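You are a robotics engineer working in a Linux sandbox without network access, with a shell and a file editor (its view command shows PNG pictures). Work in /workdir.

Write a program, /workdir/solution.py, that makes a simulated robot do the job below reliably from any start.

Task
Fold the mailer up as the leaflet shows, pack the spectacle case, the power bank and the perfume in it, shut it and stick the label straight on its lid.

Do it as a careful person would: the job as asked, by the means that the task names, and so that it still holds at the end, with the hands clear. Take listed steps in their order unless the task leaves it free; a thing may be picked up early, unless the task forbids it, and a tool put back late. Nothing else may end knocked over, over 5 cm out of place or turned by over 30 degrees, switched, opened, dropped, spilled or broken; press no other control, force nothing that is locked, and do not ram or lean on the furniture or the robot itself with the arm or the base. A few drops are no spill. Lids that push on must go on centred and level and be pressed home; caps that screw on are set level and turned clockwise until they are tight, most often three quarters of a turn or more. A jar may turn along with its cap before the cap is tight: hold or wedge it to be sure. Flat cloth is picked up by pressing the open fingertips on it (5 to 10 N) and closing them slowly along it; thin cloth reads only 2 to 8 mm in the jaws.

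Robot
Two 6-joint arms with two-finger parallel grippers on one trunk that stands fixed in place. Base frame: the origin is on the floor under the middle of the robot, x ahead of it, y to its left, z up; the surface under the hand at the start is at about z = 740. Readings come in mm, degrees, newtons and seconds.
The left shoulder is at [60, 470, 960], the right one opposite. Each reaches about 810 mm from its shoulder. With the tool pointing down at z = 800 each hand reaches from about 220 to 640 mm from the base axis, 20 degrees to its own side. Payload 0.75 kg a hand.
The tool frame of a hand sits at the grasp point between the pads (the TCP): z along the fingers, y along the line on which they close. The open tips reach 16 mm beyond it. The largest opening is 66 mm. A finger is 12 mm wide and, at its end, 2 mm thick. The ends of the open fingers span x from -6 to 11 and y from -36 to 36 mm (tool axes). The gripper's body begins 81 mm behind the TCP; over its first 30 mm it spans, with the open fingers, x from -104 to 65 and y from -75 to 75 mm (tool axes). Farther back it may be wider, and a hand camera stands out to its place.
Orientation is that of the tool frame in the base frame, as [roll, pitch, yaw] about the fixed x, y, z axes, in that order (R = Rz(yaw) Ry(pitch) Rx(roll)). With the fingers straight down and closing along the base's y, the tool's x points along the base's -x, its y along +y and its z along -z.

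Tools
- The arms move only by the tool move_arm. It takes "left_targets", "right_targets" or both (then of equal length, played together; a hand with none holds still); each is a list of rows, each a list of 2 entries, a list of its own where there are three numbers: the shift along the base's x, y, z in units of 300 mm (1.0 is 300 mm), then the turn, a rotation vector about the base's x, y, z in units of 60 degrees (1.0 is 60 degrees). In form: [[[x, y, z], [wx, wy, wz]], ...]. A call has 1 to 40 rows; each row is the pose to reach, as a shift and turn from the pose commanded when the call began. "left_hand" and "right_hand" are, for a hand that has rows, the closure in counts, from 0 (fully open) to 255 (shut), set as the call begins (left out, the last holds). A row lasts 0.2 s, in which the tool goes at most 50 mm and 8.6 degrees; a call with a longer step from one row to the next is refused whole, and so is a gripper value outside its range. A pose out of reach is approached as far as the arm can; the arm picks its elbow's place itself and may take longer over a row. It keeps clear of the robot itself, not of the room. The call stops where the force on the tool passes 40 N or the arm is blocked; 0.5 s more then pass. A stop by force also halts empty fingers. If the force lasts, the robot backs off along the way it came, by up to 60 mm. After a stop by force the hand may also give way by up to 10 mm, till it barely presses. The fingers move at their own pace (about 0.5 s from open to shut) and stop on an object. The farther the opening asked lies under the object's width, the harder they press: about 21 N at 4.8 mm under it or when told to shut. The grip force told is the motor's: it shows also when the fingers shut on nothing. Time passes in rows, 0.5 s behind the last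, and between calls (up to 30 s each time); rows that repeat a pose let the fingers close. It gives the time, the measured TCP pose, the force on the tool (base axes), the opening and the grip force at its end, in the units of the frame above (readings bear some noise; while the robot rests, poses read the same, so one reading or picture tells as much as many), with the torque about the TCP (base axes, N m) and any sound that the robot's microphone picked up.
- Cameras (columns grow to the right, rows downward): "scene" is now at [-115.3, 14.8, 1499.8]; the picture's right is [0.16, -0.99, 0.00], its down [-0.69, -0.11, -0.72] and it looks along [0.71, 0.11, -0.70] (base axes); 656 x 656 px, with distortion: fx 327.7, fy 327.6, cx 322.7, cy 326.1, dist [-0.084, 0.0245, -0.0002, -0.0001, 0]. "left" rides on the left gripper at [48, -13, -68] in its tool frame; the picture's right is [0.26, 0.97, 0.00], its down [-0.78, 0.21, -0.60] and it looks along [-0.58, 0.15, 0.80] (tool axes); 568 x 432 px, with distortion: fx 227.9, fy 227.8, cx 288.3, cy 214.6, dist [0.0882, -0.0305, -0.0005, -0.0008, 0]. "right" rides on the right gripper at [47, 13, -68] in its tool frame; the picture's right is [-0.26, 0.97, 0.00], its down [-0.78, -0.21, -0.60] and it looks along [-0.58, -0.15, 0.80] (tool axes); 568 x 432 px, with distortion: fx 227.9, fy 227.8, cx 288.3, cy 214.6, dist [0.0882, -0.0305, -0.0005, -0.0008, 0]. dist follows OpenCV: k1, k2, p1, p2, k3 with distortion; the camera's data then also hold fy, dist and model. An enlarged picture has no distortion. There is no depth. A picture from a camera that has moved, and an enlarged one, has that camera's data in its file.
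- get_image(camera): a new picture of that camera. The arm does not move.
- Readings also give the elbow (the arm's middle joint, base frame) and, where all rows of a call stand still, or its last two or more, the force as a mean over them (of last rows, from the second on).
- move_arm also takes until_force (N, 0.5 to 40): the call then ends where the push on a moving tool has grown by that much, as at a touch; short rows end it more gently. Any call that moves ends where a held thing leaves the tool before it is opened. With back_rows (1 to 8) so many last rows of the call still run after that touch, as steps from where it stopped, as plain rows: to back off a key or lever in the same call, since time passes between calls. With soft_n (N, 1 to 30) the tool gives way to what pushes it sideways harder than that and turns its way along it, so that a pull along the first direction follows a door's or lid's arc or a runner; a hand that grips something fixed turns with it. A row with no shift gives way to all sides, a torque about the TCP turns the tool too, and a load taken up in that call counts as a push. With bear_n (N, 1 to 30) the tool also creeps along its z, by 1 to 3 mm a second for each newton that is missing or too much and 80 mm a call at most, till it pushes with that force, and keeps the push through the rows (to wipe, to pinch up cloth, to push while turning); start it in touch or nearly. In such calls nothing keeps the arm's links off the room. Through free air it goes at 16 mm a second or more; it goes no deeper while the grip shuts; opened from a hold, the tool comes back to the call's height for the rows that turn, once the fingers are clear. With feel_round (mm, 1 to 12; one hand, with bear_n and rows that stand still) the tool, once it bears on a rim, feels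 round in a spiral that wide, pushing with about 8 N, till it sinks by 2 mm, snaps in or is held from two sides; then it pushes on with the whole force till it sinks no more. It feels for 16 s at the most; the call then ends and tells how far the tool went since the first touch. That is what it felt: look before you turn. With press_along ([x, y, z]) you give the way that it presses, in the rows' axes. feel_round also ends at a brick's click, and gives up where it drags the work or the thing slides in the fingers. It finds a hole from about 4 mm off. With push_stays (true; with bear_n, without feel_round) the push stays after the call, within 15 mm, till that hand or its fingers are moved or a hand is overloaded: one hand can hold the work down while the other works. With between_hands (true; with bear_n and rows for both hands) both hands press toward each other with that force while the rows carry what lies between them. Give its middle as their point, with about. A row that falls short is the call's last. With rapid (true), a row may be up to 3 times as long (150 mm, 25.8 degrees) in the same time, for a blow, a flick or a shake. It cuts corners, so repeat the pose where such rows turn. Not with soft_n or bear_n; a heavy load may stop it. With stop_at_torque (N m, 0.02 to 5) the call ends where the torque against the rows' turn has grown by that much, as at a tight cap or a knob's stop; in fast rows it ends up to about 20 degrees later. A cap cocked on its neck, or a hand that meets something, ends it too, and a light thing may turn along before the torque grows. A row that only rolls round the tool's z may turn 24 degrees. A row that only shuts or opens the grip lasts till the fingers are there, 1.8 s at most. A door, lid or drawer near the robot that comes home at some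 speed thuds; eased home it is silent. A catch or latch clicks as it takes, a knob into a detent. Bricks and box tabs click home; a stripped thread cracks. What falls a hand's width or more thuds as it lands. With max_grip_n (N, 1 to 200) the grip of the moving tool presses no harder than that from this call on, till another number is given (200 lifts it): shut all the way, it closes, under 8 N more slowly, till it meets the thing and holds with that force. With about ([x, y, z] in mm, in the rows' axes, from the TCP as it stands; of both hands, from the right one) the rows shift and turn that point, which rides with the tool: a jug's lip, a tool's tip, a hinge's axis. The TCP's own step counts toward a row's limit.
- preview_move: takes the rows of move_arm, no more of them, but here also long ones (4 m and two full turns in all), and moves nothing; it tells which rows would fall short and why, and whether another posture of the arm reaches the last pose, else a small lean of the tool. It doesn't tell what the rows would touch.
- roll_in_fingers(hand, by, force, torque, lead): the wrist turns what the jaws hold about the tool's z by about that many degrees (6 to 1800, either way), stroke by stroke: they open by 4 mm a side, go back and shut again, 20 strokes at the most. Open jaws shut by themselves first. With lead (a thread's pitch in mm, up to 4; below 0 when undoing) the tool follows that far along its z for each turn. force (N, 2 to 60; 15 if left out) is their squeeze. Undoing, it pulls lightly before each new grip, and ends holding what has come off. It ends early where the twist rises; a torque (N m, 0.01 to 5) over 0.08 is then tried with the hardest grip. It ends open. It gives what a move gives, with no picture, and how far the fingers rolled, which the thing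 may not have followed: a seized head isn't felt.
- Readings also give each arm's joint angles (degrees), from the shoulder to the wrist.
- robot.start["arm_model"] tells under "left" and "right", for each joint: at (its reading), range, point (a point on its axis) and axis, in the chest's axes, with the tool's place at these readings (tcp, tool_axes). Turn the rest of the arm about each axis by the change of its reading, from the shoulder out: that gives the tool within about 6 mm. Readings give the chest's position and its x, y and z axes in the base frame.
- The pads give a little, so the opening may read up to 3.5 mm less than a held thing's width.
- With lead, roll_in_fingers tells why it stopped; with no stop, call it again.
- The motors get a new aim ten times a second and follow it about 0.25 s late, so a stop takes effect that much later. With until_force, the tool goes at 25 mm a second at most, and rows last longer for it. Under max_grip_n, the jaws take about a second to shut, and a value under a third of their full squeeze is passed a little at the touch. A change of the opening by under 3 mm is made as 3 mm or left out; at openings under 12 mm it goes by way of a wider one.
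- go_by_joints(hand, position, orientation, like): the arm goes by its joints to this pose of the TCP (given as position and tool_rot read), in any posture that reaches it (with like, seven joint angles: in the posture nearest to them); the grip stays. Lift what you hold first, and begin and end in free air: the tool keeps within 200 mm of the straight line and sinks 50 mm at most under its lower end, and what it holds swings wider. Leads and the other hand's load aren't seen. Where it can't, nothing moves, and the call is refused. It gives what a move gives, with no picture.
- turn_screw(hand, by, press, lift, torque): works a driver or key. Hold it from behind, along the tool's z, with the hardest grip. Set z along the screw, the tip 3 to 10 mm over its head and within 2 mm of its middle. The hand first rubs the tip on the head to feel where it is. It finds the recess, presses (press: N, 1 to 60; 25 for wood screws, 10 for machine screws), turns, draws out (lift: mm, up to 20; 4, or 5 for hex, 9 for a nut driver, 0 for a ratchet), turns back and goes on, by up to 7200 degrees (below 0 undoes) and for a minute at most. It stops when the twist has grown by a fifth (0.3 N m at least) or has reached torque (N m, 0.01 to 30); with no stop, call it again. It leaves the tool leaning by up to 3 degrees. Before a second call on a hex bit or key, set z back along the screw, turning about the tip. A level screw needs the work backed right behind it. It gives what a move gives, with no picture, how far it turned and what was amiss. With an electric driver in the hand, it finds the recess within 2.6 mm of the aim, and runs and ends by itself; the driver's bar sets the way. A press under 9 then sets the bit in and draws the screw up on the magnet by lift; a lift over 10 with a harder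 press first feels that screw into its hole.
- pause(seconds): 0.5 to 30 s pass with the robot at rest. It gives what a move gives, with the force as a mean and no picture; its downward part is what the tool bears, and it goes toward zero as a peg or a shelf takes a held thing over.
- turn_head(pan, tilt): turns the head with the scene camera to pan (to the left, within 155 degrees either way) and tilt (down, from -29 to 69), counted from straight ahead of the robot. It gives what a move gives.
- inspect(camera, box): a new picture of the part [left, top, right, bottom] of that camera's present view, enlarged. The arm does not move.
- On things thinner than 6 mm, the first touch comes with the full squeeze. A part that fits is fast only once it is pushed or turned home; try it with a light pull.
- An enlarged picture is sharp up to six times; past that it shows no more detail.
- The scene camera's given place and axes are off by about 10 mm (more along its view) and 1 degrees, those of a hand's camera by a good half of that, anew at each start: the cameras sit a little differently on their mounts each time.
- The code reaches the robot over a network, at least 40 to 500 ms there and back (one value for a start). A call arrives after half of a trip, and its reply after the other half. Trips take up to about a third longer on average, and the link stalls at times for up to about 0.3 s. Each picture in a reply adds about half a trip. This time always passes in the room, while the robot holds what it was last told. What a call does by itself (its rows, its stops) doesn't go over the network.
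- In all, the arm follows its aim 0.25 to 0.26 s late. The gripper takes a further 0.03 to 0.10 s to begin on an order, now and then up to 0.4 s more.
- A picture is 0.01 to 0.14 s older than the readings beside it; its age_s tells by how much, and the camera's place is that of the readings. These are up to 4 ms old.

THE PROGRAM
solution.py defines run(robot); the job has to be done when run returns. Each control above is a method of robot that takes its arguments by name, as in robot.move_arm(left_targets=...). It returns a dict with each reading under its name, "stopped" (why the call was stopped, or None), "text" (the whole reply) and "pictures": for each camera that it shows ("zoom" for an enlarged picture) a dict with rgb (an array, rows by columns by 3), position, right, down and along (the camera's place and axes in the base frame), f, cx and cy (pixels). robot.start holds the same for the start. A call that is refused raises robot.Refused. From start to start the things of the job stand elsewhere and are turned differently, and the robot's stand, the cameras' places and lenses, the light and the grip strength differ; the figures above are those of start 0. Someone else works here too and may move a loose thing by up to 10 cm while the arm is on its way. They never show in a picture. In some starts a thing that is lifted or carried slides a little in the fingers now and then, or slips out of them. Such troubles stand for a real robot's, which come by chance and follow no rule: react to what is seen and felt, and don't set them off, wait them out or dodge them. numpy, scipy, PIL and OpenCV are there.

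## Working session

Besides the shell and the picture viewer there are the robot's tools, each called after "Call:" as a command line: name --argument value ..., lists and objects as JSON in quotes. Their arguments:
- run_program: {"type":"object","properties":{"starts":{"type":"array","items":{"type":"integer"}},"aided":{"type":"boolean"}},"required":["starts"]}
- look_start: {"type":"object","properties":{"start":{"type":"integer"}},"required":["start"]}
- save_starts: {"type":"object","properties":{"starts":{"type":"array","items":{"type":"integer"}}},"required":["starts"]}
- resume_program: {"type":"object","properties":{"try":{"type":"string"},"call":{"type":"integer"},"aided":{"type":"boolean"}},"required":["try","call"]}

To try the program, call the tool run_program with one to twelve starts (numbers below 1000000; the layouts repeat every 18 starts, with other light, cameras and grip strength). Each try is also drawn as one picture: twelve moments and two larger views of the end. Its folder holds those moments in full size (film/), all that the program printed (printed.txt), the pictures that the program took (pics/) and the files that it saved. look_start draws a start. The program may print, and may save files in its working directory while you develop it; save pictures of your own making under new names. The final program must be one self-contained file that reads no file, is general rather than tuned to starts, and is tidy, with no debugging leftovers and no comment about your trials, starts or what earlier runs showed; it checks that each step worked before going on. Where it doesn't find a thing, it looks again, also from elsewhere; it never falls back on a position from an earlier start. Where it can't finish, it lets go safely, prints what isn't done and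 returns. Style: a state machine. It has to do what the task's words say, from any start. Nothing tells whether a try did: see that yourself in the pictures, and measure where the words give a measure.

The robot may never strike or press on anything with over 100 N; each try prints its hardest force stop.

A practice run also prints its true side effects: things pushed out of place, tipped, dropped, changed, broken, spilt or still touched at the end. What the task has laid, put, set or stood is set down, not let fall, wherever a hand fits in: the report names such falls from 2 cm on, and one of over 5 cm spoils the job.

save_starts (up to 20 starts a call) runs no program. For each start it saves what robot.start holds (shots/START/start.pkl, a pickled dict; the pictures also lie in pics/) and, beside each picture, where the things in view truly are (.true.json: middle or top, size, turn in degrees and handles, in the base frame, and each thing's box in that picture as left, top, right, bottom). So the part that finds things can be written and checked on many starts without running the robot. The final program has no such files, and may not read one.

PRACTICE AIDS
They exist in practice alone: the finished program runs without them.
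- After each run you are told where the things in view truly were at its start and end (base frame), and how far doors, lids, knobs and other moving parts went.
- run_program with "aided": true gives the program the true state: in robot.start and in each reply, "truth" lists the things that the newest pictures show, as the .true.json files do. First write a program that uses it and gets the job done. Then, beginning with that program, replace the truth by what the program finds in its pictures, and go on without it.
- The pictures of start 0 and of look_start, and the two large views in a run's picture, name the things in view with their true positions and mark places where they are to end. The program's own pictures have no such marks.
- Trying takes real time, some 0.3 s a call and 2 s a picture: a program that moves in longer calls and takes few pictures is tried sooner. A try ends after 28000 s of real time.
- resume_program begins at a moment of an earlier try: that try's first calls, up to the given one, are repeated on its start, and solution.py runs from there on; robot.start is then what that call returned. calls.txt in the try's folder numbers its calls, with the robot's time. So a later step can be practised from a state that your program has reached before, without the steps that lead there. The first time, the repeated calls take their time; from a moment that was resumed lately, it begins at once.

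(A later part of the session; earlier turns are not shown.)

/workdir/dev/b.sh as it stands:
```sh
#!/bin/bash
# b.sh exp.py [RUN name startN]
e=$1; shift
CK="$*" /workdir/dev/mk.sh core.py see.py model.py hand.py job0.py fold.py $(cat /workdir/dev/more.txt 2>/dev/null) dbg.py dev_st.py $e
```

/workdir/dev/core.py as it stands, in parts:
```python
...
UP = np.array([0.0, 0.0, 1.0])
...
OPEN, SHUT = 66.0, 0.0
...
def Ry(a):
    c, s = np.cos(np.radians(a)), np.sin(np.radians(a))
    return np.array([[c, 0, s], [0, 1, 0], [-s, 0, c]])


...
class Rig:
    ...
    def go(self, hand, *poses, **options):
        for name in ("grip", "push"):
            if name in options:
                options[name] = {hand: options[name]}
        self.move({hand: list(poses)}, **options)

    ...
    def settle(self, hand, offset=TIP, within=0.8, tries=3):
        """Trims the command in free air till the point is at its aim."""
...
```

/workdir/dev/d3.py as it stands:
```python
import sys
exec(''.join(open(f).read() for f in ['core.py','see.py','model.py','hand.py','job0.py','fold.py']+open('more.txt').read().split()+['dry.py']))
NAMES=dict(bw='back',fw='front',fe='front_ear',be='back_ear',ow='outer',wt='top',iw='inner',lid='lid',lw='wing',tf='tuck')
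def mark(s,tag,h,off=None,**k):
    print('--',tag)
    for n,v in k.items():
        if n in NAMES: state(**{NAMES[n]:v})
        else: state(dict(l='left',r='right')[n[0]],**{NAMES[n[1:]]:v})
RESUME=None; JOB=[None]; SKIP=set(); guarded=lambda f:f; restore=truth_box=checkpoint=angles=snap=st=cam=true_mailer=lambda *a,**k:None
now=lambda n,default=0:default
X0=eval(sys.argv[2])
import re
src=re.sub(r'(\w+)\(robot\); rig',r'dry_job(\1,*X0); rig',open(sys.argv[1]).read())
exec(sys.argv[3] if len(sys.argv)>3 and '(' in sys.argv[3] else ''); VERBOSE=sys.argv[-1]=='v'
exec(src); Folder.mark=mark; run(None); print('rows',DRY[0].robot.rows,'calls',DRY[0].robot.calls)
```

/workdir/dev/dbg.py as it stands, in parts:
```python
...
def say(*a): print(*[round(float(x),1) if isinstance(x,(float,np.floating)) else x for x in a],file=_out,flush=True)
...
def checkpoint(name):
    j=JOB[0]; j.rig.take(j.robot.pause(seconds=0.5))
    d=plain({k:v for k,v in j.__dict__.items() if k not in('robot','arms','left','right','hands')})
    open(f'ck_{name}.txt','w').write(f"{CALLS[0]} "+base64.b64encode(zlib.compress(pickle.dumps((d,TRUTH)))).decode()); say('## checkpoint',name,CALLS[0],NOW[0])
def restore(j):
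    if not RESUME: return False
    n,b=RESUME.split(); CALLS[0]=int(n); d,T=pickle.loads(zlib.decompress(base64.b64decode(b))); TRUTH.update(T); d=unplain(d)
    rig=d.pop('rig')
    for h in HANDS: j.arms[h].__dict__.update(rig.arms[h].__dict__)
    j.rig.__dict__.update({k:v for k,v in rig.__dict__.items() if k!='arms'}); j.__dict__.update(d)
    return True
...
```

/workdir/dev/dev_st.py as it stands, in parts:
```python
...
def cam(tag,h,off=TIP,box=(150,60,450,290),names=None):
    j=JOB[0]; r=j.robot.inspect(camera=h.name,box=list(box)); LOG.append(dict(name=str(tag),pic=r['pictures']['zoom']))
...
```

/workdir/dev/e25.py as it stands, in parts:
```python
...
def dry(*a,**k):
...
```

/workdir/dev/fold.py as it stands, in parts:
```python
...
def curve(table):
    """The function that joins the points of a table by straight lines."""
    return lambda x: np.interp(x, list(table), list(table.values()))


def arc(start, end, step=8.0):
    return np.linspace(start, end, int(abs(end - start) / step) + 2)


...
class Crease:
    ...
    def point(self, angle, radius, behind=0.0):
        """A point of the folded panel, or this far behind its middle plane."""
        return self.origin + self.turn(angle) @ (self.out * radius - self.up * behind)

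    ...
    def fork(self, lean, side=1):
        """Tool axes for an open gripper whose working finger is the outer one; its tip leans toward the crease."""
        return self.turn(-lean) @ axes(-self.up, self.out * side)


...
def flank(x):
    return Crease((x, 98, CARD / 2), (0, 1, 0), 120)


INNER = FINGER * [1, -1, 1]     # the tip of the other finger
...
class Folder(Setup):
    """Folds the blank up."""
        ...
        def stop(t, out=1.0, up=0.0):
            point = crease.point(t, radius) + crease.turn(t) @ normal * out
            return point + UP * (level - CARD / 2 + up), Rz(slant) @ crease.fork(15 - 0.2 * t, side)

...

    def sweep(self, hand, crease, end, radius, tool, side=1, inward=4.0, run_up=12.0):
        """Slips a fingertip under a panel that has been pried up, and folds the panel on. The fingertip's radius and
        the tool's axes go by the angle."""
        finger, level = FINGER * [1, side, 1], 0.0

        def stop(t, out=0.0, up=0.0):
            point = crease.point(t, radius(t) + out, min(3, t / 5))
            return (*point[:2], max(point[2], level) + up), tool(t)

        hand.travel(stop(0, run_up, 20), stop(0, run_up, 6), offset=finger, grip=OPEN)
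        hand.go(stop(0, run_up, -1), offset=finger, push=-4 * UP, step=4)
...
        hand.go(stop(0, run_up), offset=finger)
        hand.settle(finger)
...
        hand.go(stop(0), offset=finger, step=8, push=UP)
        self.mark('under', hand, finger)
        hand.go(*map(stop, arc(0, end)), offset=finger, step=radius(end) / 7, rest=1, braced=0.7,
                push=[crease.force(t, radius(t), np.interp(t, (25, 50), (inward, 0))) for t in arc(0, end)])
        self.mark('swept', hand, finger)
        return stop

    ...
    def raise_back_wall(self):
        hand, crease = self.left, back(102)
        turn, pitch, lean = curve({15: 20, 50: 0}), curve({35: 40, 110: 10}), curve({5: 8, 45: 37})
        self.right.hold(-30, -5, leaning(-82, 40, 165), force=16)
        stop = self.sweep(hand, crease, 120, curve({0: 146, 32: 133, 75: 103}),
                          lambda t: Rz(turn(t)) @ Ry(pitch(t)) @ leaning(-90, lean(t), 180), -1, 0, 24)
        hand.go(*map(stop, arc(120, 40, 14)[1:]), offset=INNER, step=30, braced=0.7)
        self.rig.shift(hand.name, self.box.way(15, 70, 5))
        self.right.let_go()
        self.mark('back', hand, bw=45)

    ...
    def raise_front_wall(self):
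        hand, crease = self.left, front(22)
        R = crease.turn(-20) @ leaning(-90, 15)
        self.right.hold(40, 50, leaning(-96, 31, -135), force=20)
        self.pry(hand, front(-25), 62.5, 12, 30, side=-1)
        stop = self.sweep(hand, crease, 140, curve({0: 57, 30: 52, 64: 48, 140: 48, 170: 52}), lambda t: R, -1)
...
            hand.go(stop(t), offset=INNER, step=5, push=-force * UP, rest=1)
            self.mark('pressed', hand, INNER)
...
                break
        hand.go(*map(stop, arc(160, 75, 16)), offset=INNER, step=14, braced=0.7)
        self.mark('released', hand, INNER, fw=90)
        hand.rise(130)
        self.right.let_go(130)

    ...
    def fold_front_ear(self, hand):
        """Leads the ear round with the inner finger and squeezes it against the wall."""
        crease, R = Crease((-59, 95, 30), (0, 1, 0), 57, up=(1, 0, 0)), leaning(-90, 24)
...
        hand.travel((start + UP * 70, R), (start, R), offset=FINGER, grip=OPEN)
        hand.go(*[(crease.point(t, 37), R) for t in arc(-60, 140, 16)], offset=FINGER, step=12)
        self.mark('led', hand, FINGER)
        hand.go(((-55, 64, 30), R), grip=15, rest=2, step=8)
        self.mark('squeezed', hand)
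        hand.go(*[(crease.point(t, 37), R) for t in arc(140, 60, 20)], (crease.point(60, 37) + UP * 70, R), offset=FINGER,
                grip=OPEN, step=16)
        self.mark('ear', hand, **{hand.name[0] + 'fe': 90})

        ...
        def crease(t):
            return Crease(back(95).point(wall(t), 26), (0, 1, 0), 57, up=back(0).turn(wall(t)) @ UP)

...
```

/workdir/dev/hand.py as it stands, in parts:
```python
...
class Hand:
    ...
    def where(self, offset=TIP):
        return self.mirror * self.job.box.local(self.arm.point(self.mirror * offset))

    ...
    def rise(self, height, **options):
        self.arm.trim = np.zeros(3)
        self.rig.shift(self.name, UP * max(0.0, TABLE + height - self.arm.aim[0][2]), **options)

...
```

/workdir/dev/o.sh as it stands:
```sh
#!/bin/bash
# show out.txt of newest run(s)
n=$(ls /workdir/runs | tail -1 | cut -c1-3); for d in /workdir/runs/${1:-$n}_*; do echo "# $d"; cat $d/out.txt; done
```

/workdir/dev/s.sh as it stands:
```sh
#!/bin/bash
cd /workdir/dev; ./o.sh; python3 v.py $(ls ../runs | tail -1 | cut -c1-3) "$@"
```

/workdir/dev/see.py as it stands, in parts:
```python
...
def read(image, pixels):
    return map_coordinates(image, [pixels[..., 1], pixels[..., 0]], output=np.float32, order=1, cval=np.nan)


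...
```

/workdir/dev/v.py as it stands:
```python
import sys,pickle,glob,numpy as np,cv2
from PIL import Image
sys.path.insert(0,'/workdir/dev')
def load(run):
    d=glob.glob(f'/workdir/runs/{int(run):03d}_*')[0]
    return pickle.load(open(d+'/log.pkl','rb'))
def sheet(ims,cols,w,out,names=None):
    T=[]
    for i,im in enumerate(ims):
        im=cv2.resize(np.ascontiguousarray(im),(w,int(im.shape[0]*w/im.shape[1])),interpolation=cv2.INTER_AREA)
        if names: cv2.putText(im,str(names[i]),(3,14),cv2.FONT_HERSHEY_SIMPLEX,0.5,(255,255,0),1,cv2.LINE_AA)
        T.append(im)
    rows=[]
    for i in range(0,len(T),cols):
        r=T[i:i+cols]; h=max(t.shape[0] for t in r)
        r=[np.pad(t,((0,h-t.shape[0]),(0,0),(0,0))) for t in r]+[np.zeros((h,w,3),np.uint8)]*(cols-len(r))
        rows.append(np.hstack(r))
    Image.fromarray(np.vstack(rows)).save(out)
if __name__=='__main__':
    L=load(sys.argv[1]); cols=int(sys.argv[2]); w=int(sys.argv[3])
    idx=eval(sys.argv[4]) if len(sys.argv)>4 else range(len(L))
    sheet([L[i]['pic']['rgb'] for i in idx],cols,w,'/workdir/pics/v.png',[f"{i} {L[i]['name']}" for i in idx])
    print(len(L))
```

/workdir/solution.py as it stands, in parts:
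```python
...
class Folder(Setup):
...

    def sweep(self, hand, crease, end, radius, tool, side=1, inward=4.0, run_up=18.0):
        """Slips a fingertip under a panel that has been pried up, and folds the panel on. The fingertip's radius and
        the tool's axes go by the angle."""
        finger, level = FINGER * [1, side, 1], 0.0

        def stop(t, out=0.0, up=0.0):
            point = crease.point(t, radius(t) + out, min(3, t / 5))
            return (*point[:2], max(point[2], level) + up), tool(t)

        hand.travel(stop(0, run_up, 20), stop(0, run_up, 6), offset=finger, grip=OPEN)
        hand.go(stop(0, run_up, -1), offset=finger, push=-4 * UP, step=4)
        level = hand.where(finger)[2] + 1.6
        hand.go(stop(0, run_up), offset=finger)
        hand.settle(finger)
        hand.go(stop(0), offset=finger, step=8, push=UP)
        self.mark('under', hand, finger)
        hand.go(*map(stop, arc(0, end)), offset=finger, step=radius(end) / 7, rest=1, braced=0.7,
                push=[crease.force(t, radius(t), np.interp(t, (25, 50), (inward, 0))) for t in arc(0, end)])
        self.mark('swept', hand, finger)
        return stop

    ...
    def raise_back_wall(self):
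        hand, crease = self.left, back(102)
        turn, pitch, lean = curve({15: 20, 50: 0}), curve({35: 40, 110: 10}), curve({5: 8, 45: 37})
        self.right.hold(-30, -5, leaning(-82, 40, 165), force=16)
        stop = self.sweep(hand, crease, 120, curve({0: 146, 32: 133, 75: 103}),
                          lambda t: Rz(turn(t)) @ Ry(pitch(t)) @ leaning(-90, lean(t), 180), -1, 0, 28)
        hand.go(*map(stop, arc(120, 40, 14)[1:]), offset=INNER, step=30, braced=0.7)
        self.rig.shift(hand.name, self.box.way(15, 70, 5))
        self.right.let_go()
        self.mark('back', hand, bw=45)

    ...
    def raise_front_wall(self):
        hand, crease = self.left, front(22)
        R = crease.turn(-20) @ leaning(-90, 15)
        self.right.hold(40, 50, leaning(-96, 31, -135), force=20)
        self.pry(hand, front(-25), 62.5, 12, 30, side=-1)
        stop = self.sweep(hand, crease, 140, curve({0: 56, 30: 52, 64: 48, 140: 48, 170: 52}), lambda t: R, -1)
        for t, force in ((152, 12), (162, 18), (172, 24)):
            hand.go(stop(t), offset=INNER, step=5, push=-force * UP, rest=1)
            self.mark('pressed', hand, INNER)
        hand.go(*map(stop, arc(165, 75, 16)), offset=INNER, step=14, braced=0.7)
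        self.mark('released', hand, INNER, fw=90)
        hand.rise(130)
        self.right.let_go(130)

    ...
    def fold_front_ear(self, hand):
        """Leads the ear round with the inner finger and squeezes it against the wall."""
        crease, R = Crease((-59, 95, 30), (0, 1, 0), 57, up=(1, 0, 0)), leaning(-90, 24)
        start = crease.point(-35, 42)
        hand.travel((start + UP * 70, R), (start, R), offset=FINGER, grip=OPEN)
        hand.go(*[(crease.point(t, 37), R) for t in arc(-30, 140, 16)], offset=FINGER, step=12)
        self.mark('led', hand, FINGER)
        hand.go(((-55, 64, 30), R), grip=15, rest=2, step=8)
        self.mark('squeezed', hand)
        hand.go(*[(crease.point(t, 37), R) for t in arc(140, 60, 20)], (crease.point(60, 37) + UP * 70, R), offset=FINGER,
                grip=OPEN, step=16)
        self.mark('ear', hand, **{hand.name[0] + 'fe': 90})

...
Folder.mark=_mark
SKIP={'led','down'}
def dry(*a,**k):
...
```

```bash
cd /workdir/dev
python3 - <<'E'
s=open('fold.py').read()
s=s.replace('''        level = hand.where(finger)[2] + 1.6
        hand.go(stop(0, run_up), offset=finger)
        hand.settle(finger)
        hand.go(stop(0), offset=finger, step=8, push=UP)
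''','''        level = hand.where(finger)[2] + 2.4
        hand.go(stop(0, run_up), offset=finger)
        hand.settle(finger)
        say('   level', level - 2.4, hand.where(finger))
        level += 0.8
        hand.go(stop(0), offset=finger, step=8, push=UP)
''')
s=s.replace("inward=4.0, run_up=18.0","inward=4.0, run_up=12.0").replace("-1, 0, 28)","-1, 0, 24)")
s=s.replace("curve({0: 56, 30: 52,","curve({0: 57, 30: 52,")
s=s.replace('''        for t, force in ((152, 12), (162, 18), (172, 24)):
            hand.go(stop(t), offset=INNER, step=5, push=-force * UP, rest=1)
            self.mark('pressed', hand, INNER)
''','''        for t, force in ((152, 12), (160, 17), (163, 20), (165, 23), (166, 26)):
            hand.go(stop(t), offset=INNER, step=5, push=-force * UP, rest=1)
            self.mark('pressed', hand, INNER)
            if np.linalg.norm(hand.arm.force) > 31:
                break
''').replace("arc(165, 75, 16)","arc(160, 75, 16)")
s=s.replace("start = crease.point(-35, 42)","start = crease.point(-65, 42)").replace("for t in arc(-30, 140, 16)]","for t in arc(-60, 140, 16)]")
open('fold.py','w').write(s)
s=open('e25.py').read()
s=s.replace("SKIP={'led','down'}","SKIP={'led','down','over','curled','pinched'}")
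open('e25.py','w').write(s)
E
python3 d3.py e25.py 331,29,5 2>&1 | grep -i 'platform\|Trouble\|rows\|ROOM\|Q5' | cut -c1-150; ./b.sh e25.py 041 a start5
```

```text
pry:857 l n=1 [169.  98.  68.] [ 37.  39.  78.   8.  65. 164.]  ROOM=11
pry:866 l n=7 [195. 103.  52.] [ 33.  43.  74.  11.  67. 158.]  ROOM=11
rows 900 calls 137
resume 041_start5 call 101
```

Call:
resume_program --try "041_start5" --call 101 --aided true

```text
start 5: the program ran to its end; ended at 386 s after 152 calls; force stops 0; side effects: lp box is still touched; lp box right back ear is still touched; lp box right side is still touched; lp box left inner is still touched; picture: runs/047_start5/film.png
truly, at the start (base frame, mm): mailer middle [298.0, 5.0, 741.0], turned -68.0 degrees; spectacle case middle [339.0, 521.0, 753.0], turned 92.0 degrees; mailer inside top [302.0, 6.0, 743.0], turned -68.0 degrees; power bank middle [429.0, 335.0, 750.0], turned 102.0 degrees; perfume middle [271.0, 335.0, 753.0], turned -89.0 degrees; label middle [349.0, -355.0, 815.0], turned -51.0 degrees; mailer right outer wall middle [346.0, -116.0, 741.0], turned to -0.0 degrees (shut 90.0, open 0.0); mailer back wall middle [383.0, 38.0, 741.0], turned to -0.0 degrees (shut 90.0, open 0.0); mailer right back ear middle [426.0, -75.0, 741.0], turned to 0.0 degrees (shut 90.0, open 0.0); mailer right wall top middle [359.0, -148.0, 741.0], turned to 0.0 degrees (shut 90.0, open 0.0); mailer front wall middle [214.0, -28.0, 741.0], turned to 0.0 degrees (shut 90.0, open 0.0); mailer right front ear middle [260.0, -141.0, 741.0], turned to -0.0 degrees (shut 90.0, open 0.0); mailer right inner wall middle [372.0, -180.0, 741.0], turned to 0.0 degrees (shut 90.0, open 0.0); mailer right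 lid wing middle [506.0, -31.0, 741.0], turned to 0.0 degrees (shut 90.0, open 0.0); mailer lid middle [465.0, 71.0, 741.0], turned to -0.0 degrees (shut 90.0, open 0.0); mailer left back ear middle [336.0, 151.0, 741.0], turned to 0.0 degrees (shut 90.0, open 0.0)
truly, at the end (base frame, mm): mailer middle [389.0, -4.0, 741.0], turned -108.0 degrees; spectacle case middle [339.0, 521.0, 753.0], turned 92.0 degrees; mailer inside top [393.0, -5.0, 743.0], turned -108.0 degrees; power bank middle [429.0, 335.0, 750.0], turned 102.0 degrees; perfume middle [271.0, 335.0, 753.0], turned -89.0 degrees; label middle [349.0, -355.0, 815.0], turned -51.0 degrees; mailer left inner wall middle [413.0, 69.0, 779.0], turned to 65.8 degrees (shut 90.0, open 0.0); mailer right back ear middle [392.0, -105.0, 773.0], turned to 89.1 degrees (shut 90.0, open 0.0); mailer left outer wall middle [420.0, 90.0, 773.0], turned to 88.1 degrees (shut 90.0, open 0.0); mailer left wall top middle [419.0, 88.0, 805.0], turned to 84.1 degrees (shut 90.0, open 0.0); mailer right outer wall middle [348.0, -128.0, 742.0], turned to 0.4 degrees (shut 90.0, open 0.0); mailer left back ear middle [451.0, 76.0, 773.0], turned to 89.3 degrees (shut 90.0, open 0.0); mailer right front ear middle [327.0, -85.0, 772.0], turned to 87.5 degrees (shut 90.0, open 0.0); mailer right wall top middle [338.0, -161.0, 742.0], turned to 0.2 degrees (shut 90.0, open 0.0); mailer front wall middle [332.0, 14.0, 773.0], turned to 89.2 degrees (shut 90.0, open 0.0); mailer back wall middle [446.0, -23.0, 773.0], turned to 87.2 degrees (shut 90.0, open 0.0)
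truly, parts that move: mailer right outer wall turns from 90 (shut) to 0 (open) degrees: -0 at the start, -0 to 1.5 on the way, 0.4 at the end; mailer back wall turns from 90 (shut) to 0 (open) degrees: -0 at the start, -0 to 87.3 on the way, 87.2 at the end; mailer right back ear turns from 90 (shut) to 0 (open) degrees: 0 at the start, -1.9 to 158.9 on the way, 89.1 at the end; mailer right wall top turns from 90 (shut) to 0 (open) degrees: 0 at the start, 0 to 0.2 on the way, 0.2 at the end; mailer front wall turns from 90 (shut) to 0 (open) degrees: 0 at the start, 0 to 161.9 on the way, 89.2 at the end; mailer right front ear turns from 90 (shut) to 0 (open) degrees: -0 at the start, -78.9 to 156.7 on the way, 87.5 at the end; mailer right inner wall turns from 90 (shut) to 0 (open) degrees: 0 at the start, 0 to 0 on the way, -0 at the end; mailer right lid wing turns from 90 (shut) to 0 (open) degrees: 0 at the start, 0 to 0.1 on the way, 0.1 at the end
```

```bash
cd /workdir/dev; ./o.sh | sed 's/[a-z]*=-\?[0-9]*? //g' | cut -c1-170
```

```text
# /workdir/runs/047_start5
box [412.2   5.   -0.6] llw=7 lid=7?
   pry -2.0/7.7 -2.0/7.4 -1.7/5.3 -2.0/3.5 -1.8/2.2 -1.8/-0.0 -1.6/0.1 -0.2/0.2 2.1/0.3 6.2/0.5 9.5/0.4 15.1/0.5 20.2/0.7 26.4/0.9 36.3/1.2
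pried l [-109.9  -22.6   36.3] F [-13.3   6.9   3. ] g 66.0 bw=38 fw=37 lid=6 [410.   0.  -2.] t 0
   level 1.1 [-128.    21.5    3.4]
under l [-117.4   21.2    2.8] F [-1.5  3.3  1.6] g 66.0 bw=38 fw=14 lid=6 [411.   1.  -3.] t 0
swept l [-24.7  22.   32.1] F [-6.5  3.9  7.9] g 66.0 bw=38 fw=137 lfe=-4 rfe=-4 [414.   2.  -4.] t 0
pressed l [-20.6  21.6  26.3] F [-5.   5.1 19.6] g 65.3 bw=38 fw=147 lfe=-27 rfe=-27 [414.   2.  -4.] t 0
pressed l [-17.1  21.4  19.9] F [-2.1  2.  22.2] g 64.8 bw=38 fw=159 lfe=-67 rfe=-67 [414.   2.  -4.] t 0
pressed l [-15.5  21.3  17. ] F [-2.6  2.4 25.8] g 64.8 bw=38 fw=161 lfe=-77 rfe=-77 [414.   2.  -4.] t 0
pressed l [-15.7  21.3  16.8] F [-2.9  1.9 29.4] g 64.4 bw=38 fw=161 lfe=-78 rfe=-78 [414.   2.  -4.] t 0
pressed l [-15.8  21.3  16. ] F [-3.3  0.8 36.2] g 64.3 bw=38 fw=162 lfe=-79 rfe=-79 [414.   2.  -4.] t 0
released l [-75.5  24.5  40.6] F [ 2.1 -4.  -2.6] g 66.0 bw=38 fw=94 lfe=-42 lid=6 rfe=-42 [414.   2.  -4.] t 0
box [416.2   7.   -3.2] lfe=-42 rfe=-42
## checkpoint b 161 236.9
squeezed r [-53.8  65.9  29.8] F [-1.3  2.9  0.8] g 15.3 bw=38 fw=90 lfe=-42 rfe=157 [414.   3.  -4.] t 0
ear r [-61.2 112.8  98.2] F [-0.1 -0.5 -2.7] g 66.0 bw=38 fw=90 lfe=-42 rfe=88 [414.   3.  -4.] t 0
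under r [ 82.5 145.9  10. ] F [-4.1  5.5  1.2] g 66.0 bw=38 fw=90 lfe=-42 rbe=-2 rfe=88 [414.   3.  -4.] t 0
ear r [ 55.5  88.4 119.5] F [ 0.1 -0.6 -2.7] g 66.0 bw=32 fw=90 lfe=-42 rbe=82 rfe=88 [416.   5.  -3.] t 0
squeezed l [-54.4  66.8  28.9] F [-4.7  3.7  2.3] g 15.3 fw=90 lfe=161 rbe=82 rfe=88 [413.   5.  -3.] t 0
ear l [-61.9 114.9  97.2] F [-0.   0.2 -3.1] g 66.0 bw=33 fw=90 lfe=88 rbe=82 rfe=88 [413.   5.  -3.] t 0
under l [ 88.7 152.9   7.8] F [-4.9  4.6  0.3] g 66.0 bw=33 fw=90 lbe=-2 lfe=88 llw=6 rfe=88 [414.   3.  -4.] t 0
ear l [ 60.5  89.2 119.1] F [ 0.4 -0.9 -2.5] g 66.0 bw=33 fw=90 lbe=86 lfe=88 llw=6 rbe=82 rfe=88 [415.   1.  -6.] t 0
## checkpoint c 202 318.9
box [390.2  -2.  -15.6] fw=90 lbe=86 lfe=88 llw=6 rbe=82 rfe=88
under l [ -4.4 220.2   8. ] F [ 1.8  1.5 -2.1] g 66.0 fw=88 lbe=86 lfe=88 rbe=82 rfe=88 row=1 [394.  -3. -17.] t 19
side l [ -8.  164.2 144.8] F [ 0.4 -0.9 -2.7] g 66.0 bw=34 fw=90 lfe=88 liw=14 low=46 lwt=32 rbe=82 rfe=88 row=1 [389.  -7. -18.] t 0
box [394.2   2.  -16.3] fw=89 lbe=86 lfe=88 liw=14 low=46 lwt=32 rbe=82 rfe=88
## checkpoint d 222 347.2
drawn r [29.3 96.  26.8] F [ 2.  -4.   8.3] g 2.0 bw=62 fw=89 liw=14 lwt=32 rbe=90 rfe=88 [388.  -4. -18.] t 0
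## checkpoint e 231 366.4
r112 l [ -9.8 108.8  98.7] F [-3.8  0.5  1.1] g 66.0 bw=62 lbe=86 lfe=88 liw=14 low=68 lwt=34 rbe=90 rfe=88 [388.  -4. -18.] t 0
drawn r [21.9 96.5 14. ] F [-0.1  2.5 23.6] g 2.0 lbe=87 lfe=88 liw=15 llw=6 low=68 lwt=34 rbe=89 rfe=88 [388.  -4. -18.] t 0
r60 l [-10.4  77.2  93. ] F [-2.7  1.9  1.8] g 66.0 lbe=89 lfe=89 liw=17 llw=6 low=84 lwt=42 rbe=89 rfe=88 [388.  -4. -18.] t 0
r60 l [-10.5  61.4  80.6] F [-3.   2.9  3. ] g 66.0 lbe=90 lfe=90 liw=22 llw=6 low=90 lwt=55 rbe=89 rfe=88 [388.  -4. -18.] t 0
roll l [-9.9 77.6 49.4] F [ 0.7  0.4 -0.7] g 51.7 lbe=90 lfe=90 liw=27 llw=6 low=90 lwt=78 rbe=89 rfe=88 [388.  -4. -18.] t 0
roll l [-7.8 81.3 37. ] F [-2.6  1.6  2.3] g 43.9 fw=89 lbe=90 lfe=90 liw=29 llw=6 low=90 lwt=99 rbe=89 rfe=88 [389.  -4. -18.] t 0
roll l [-5.9 86.9 27.2] F [-2.7  3.5  4.2] g 29.8 bw=87 fw=89 lbe=90 liw=53 low=90 lwt=99 rbe=89 rfe=88 [389.  -4. -18.] t 0
roll l [-5.3 89.3 25.3] F [-5.6  3.9 11.8] g 24.0 bw=87 fw=89 lbe=90 liw=61 low=90 lwt=99 rbe=89 rfe=88 [389.  -4. -18.] t 0
squeezed l [-5.1 92.1 25.9] F [ 1.6 -1.6  9.1] g 19.6 bw=87 fw=89 lbe=89 liw=78 low=89 lwt=87 rbe=89 rfe=88 [389.  -4. -18.] t 0
## checkpoint f 251 384.1
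opened l [-6.6 88.6 27.1] F [-2.8  1.1  0.4] g 40.5 bw=87 fw=89 lbe=89 liw=66 low=88 lwt=84 rbe=89 rfe=88 [389.  -4. -18.] t 0
real 433 robot 385.7 calls 253
```

```bash
cd /workdir/dev
cat > e27.py <<'E'
@guarded
def run(robot):
    j=JOB[0]=Folder(robot); rig=j.rig; L,R=j.hands; restore(j)
    T=Ry(-19)@flank(0).fork(0)
    def at(g,z,near=100.5): return (-8,near-g/2,z),T
    L.go(at(56,26),grip=56,rest=1,step=12); j.mark('open',L)
    L.go(at(56,9),step=8); j.mark('low',L)
    for g in (36,22):
        L.go(at(g,9),grip=g,step=8,rest=1); j.mark('close',L)
    L.go(at(10,9),grip=SHUT,rest=4,step=8); j.mark('shut',L); cam('shut',L,box=(100,0,500,300))
    checkpoint('g')
    L.go(at(10,9),push=(0,8,2),braced=0.8,rest=2); j.mark('pulled',L)
    L.go(at(50,9,112),grip=50,rest=2); j.mark('opened',L); cam('opened',L,box=(100,0,500,300))
    L.rise(120); j.mark('up',L)
    checkpoint('h')
E
./b.sh e27.py 047 f start5
```

```text
resume 047_start5 call 251
```

Call:
resume_program --try "047_start5" --call 251 --aided true

```text
start 5: the program ran to its end; ended at 390 s after 5 calls; force stops 0; side effects: lp box is still touched; lp box right back ear is still touched; lp box left side is still touched; lp box left inner is still touched; lp box left dust is still touched; picture: runs/048_start5/film.png
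truly, at the start (base frame, mm): mailer middle [298.0, 5.0, 741.0], turned -68.0 degrees; spectacle case middle [339.0, 521.0, 753.0], turned 92.0 degrees; mailer inside top [302.0, 6.0, 743.0], turned -68.0 degrees; power bank middle [429.0, 335.0, 750.0], turned 102.0 degrees; perfume middle [271.0, 335.0, 753.0], turned -89.0 degrees; label middle [349.0, -355.0, 815.0], turned -51.0 degrees; mailer right outer wall middle [346.0, -116.0, 741.0], turned to -0.0 degrees (shut 90.0, open 0.0); mailer back wall middle [383.0, 38.0, 741.0], turned to -0.0 degrees (shut 90.0, open 0.0); mailer right back ear middle [426.0, -75.0, 741.0], turned to 0.0 degrees (shut 90.0, open 0.0); mailer right wall top middle [359.0, -148.0, 741.0], turned to 0.0 degrees (shut 90.0, open 0.0); mailer front wall middle [214.0, -28.0, 741.0], turned to 0.0 degrees (shut 90.0, open 0.0); mailer right front ear middle [260.0, -141.0, 741.0], turned to -0.0 degrees (shut 90.0, open 0.0); mailer right inner wall middle [372.0, -180.0, 741.0], turned to 0.0 degrees (shut 90.0, open 0.0); mailer right lid wing middle [506.0, -31.0, 741.0], turned to 0.0 degrees (shut 90.0, open 0.0); mailer lid middle [465.0, 71.0, 741.0], turned to -0.0 degrees (shut 90.0, open 0.0); mailer left back ear middle [336.0, 151.0, 741.0], turned to 0.0 degrees (shut 90.0, open 0.0)
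truly, at the end (base frame, mm): mailer middle [388.0, -4.0, 741.0], turned -108.0 degrees; spectacle case middle [339.0, 521.0, 753.0], turned 92.0 degrees; mailer inside top [392.0, -5.0, 743.0], turned -108.0 degrees; power bank middle [429.0, 335.0, 750.0], turned 102.0 degrees; perfume middle [271.0, 335.0, 753.0], turned -89.0 degrees; label middle [349.0, -355.0, 815.0], turned -51.0 degrees; mailer right back ear middle [392.0, -105.0, 773.0], turned to 89.2 degrees (shut 90.0, open 0.0); mailer left inner wall middle [412.0, 72.0, 782.0], turned to 97.4 degrees (shut 90.0, open 0.0); mailer left outer wall middle [418.0, 91.0, 773.0], turned to 87.7 degrees (shut 90.0, open 0.0); mailer left front ear middle [385.0, 97.0, 772.0], turned to 89.4 degrees (shut 90.0, open 0.0); mailer left back ear middle [450.0, 76.0, 773.0], turned to 89.3 degrees (shut 90.0, open 0.0); mailer right outer wall middle [349.0, -128.0, 742.0], turned to 0.4 degrees (shut 90.0, open 0.0); mailer left wall top middle [418.0, 89.0, 807.0], turned to 55.0 degrees (shut 90.0, open 0.0); mailer right front ear middle [328.0, -86.0, 772.0], turned to 87.5 degrees (shut 90.0, open 0.0); mailer right wall top middle [338.0, -161.0, 742.0], turned to 0.2 degrees (shut 90.0, open 0.0); mailer front wall middle [332.0, 14.0, 773.0], turned to 89.2 degrees (shut 90.0, open 0.0)
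truly, parts that move: mailer right outer wall turns from 90 (shut) to 0 (open) degrees: -0 at the start, -0 to 1.5 on the way, 0.4 at the end; mailer back wall turns from 90 (shut) to 0 (open) degrees: -0 at the start, -0 to 87.3 on the way, 87.2 at the end; mailer right back ear turns from 90 (shut) to 0 (open) degrees: 0 at the start, -1.9 to 158.9 on the way, 89.2 at the end; mailer right wall top turns from 90 (shut) to 0 (open) degrees: 0 at the start, 0 to 0.2 on the way, 0.2 at the end; mailer front wall turns from 90 (shut) to 0 (open) degrees: 0 at the start, 0 to 161.9 on the way, 89.2 at the end; mailer right front ear turns from 90 (shut) to 0 (open) degrees: -0 at the start, -78.9 to 156.7 on the way, 87.5 at the end; mailer right inner wall turns from 90 (shut) to 0 (open) degrees: 0 at the start, 0 to 0 on the way, -0 at the end; mailer right lid wing turns from 90 (shut) to 0 (open) degrees: 0 at the start, 0 to 0.1 on the way, 0.1 at the end
```

```bash
cd /workdir/dev; ./s.sh 4 400 | sed 's/[a-z]*=-\?[0-9]*? //g' | cut -c1-200
```

```text
# /workdir/runs/048_start5
open l [-5.  75.6 21.4] F [-4.4  4.3  1.3] g 55.8 bw=87 fw=89 lbe=89 lfe=89 liw=55 low=86 lwt=73 rbe=89 rfe=88 [390.  -4. -19.] t 0
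low l [-1.3 75.4  9.8] F [-3.   4.5  4.2] g 54.7 fw=89 lbe=89 lfe=89 liw=55 low=87 lwt=75 rbe=89 rfe=88 [390.  -4. -19.] t 0
   STOP 256 stopped in row 3 (left hand): the held thing left the tool; the commanded pose is now the measured one
   TEXT 256 stopped in row 3 (left hand): the held thing left the tool; the commanded pose is now the measured one
TROUBLE stopped in row 3 (left hand): the held thing left the tool; the commanded pose is now the measured one
real 16 robot 389.6 calls 256
2
```

View /workdir/pics/v.png

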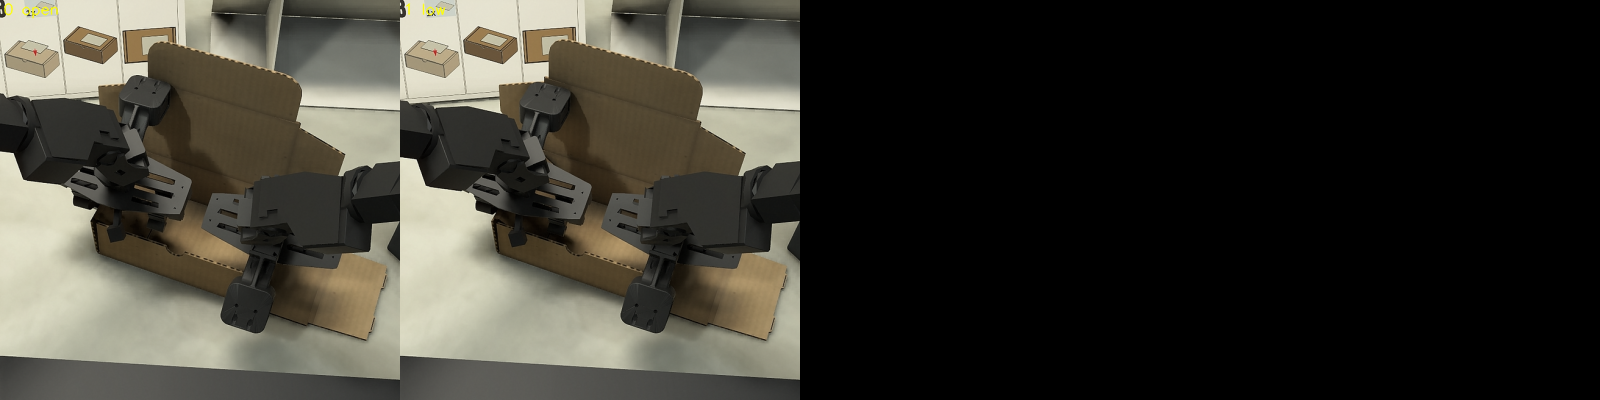

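```bash
cd /workdir; ls dev
```

```text
b.sh
cal.pkl
core.py
d1.py
d2.py
d3.py
dbg.py
dev_st.py
dry.py
e1.py
e10.py
e11.py
e12.py
e13.py
e14.py
e15.py
e16.py
e17.py
e18.py
e19.py
e2.py
e20.py
e21.py
e22.py
e23.py
e24.py
e25.py
e26.py
e27.py
e3.py
e4.py
e5.py
e6.py
e7.py
e8.py
e9.py
fold.py
fold_v1.py
hand.py
job0.py
lib0.py
mk.sh
model.py
more.txt
o.sh
opt.py
s.sh
see.py
t1.py
t10.py
t11.py
t12.py
t13.py
t14.py
t15.py
t16.py
t17.py
t18.py
t19.py
t2.py
t20.py
t3.py
t4.py
t5.py
t6.py
t7.py
t8.py
t9.py
v.py
vis0.py
```

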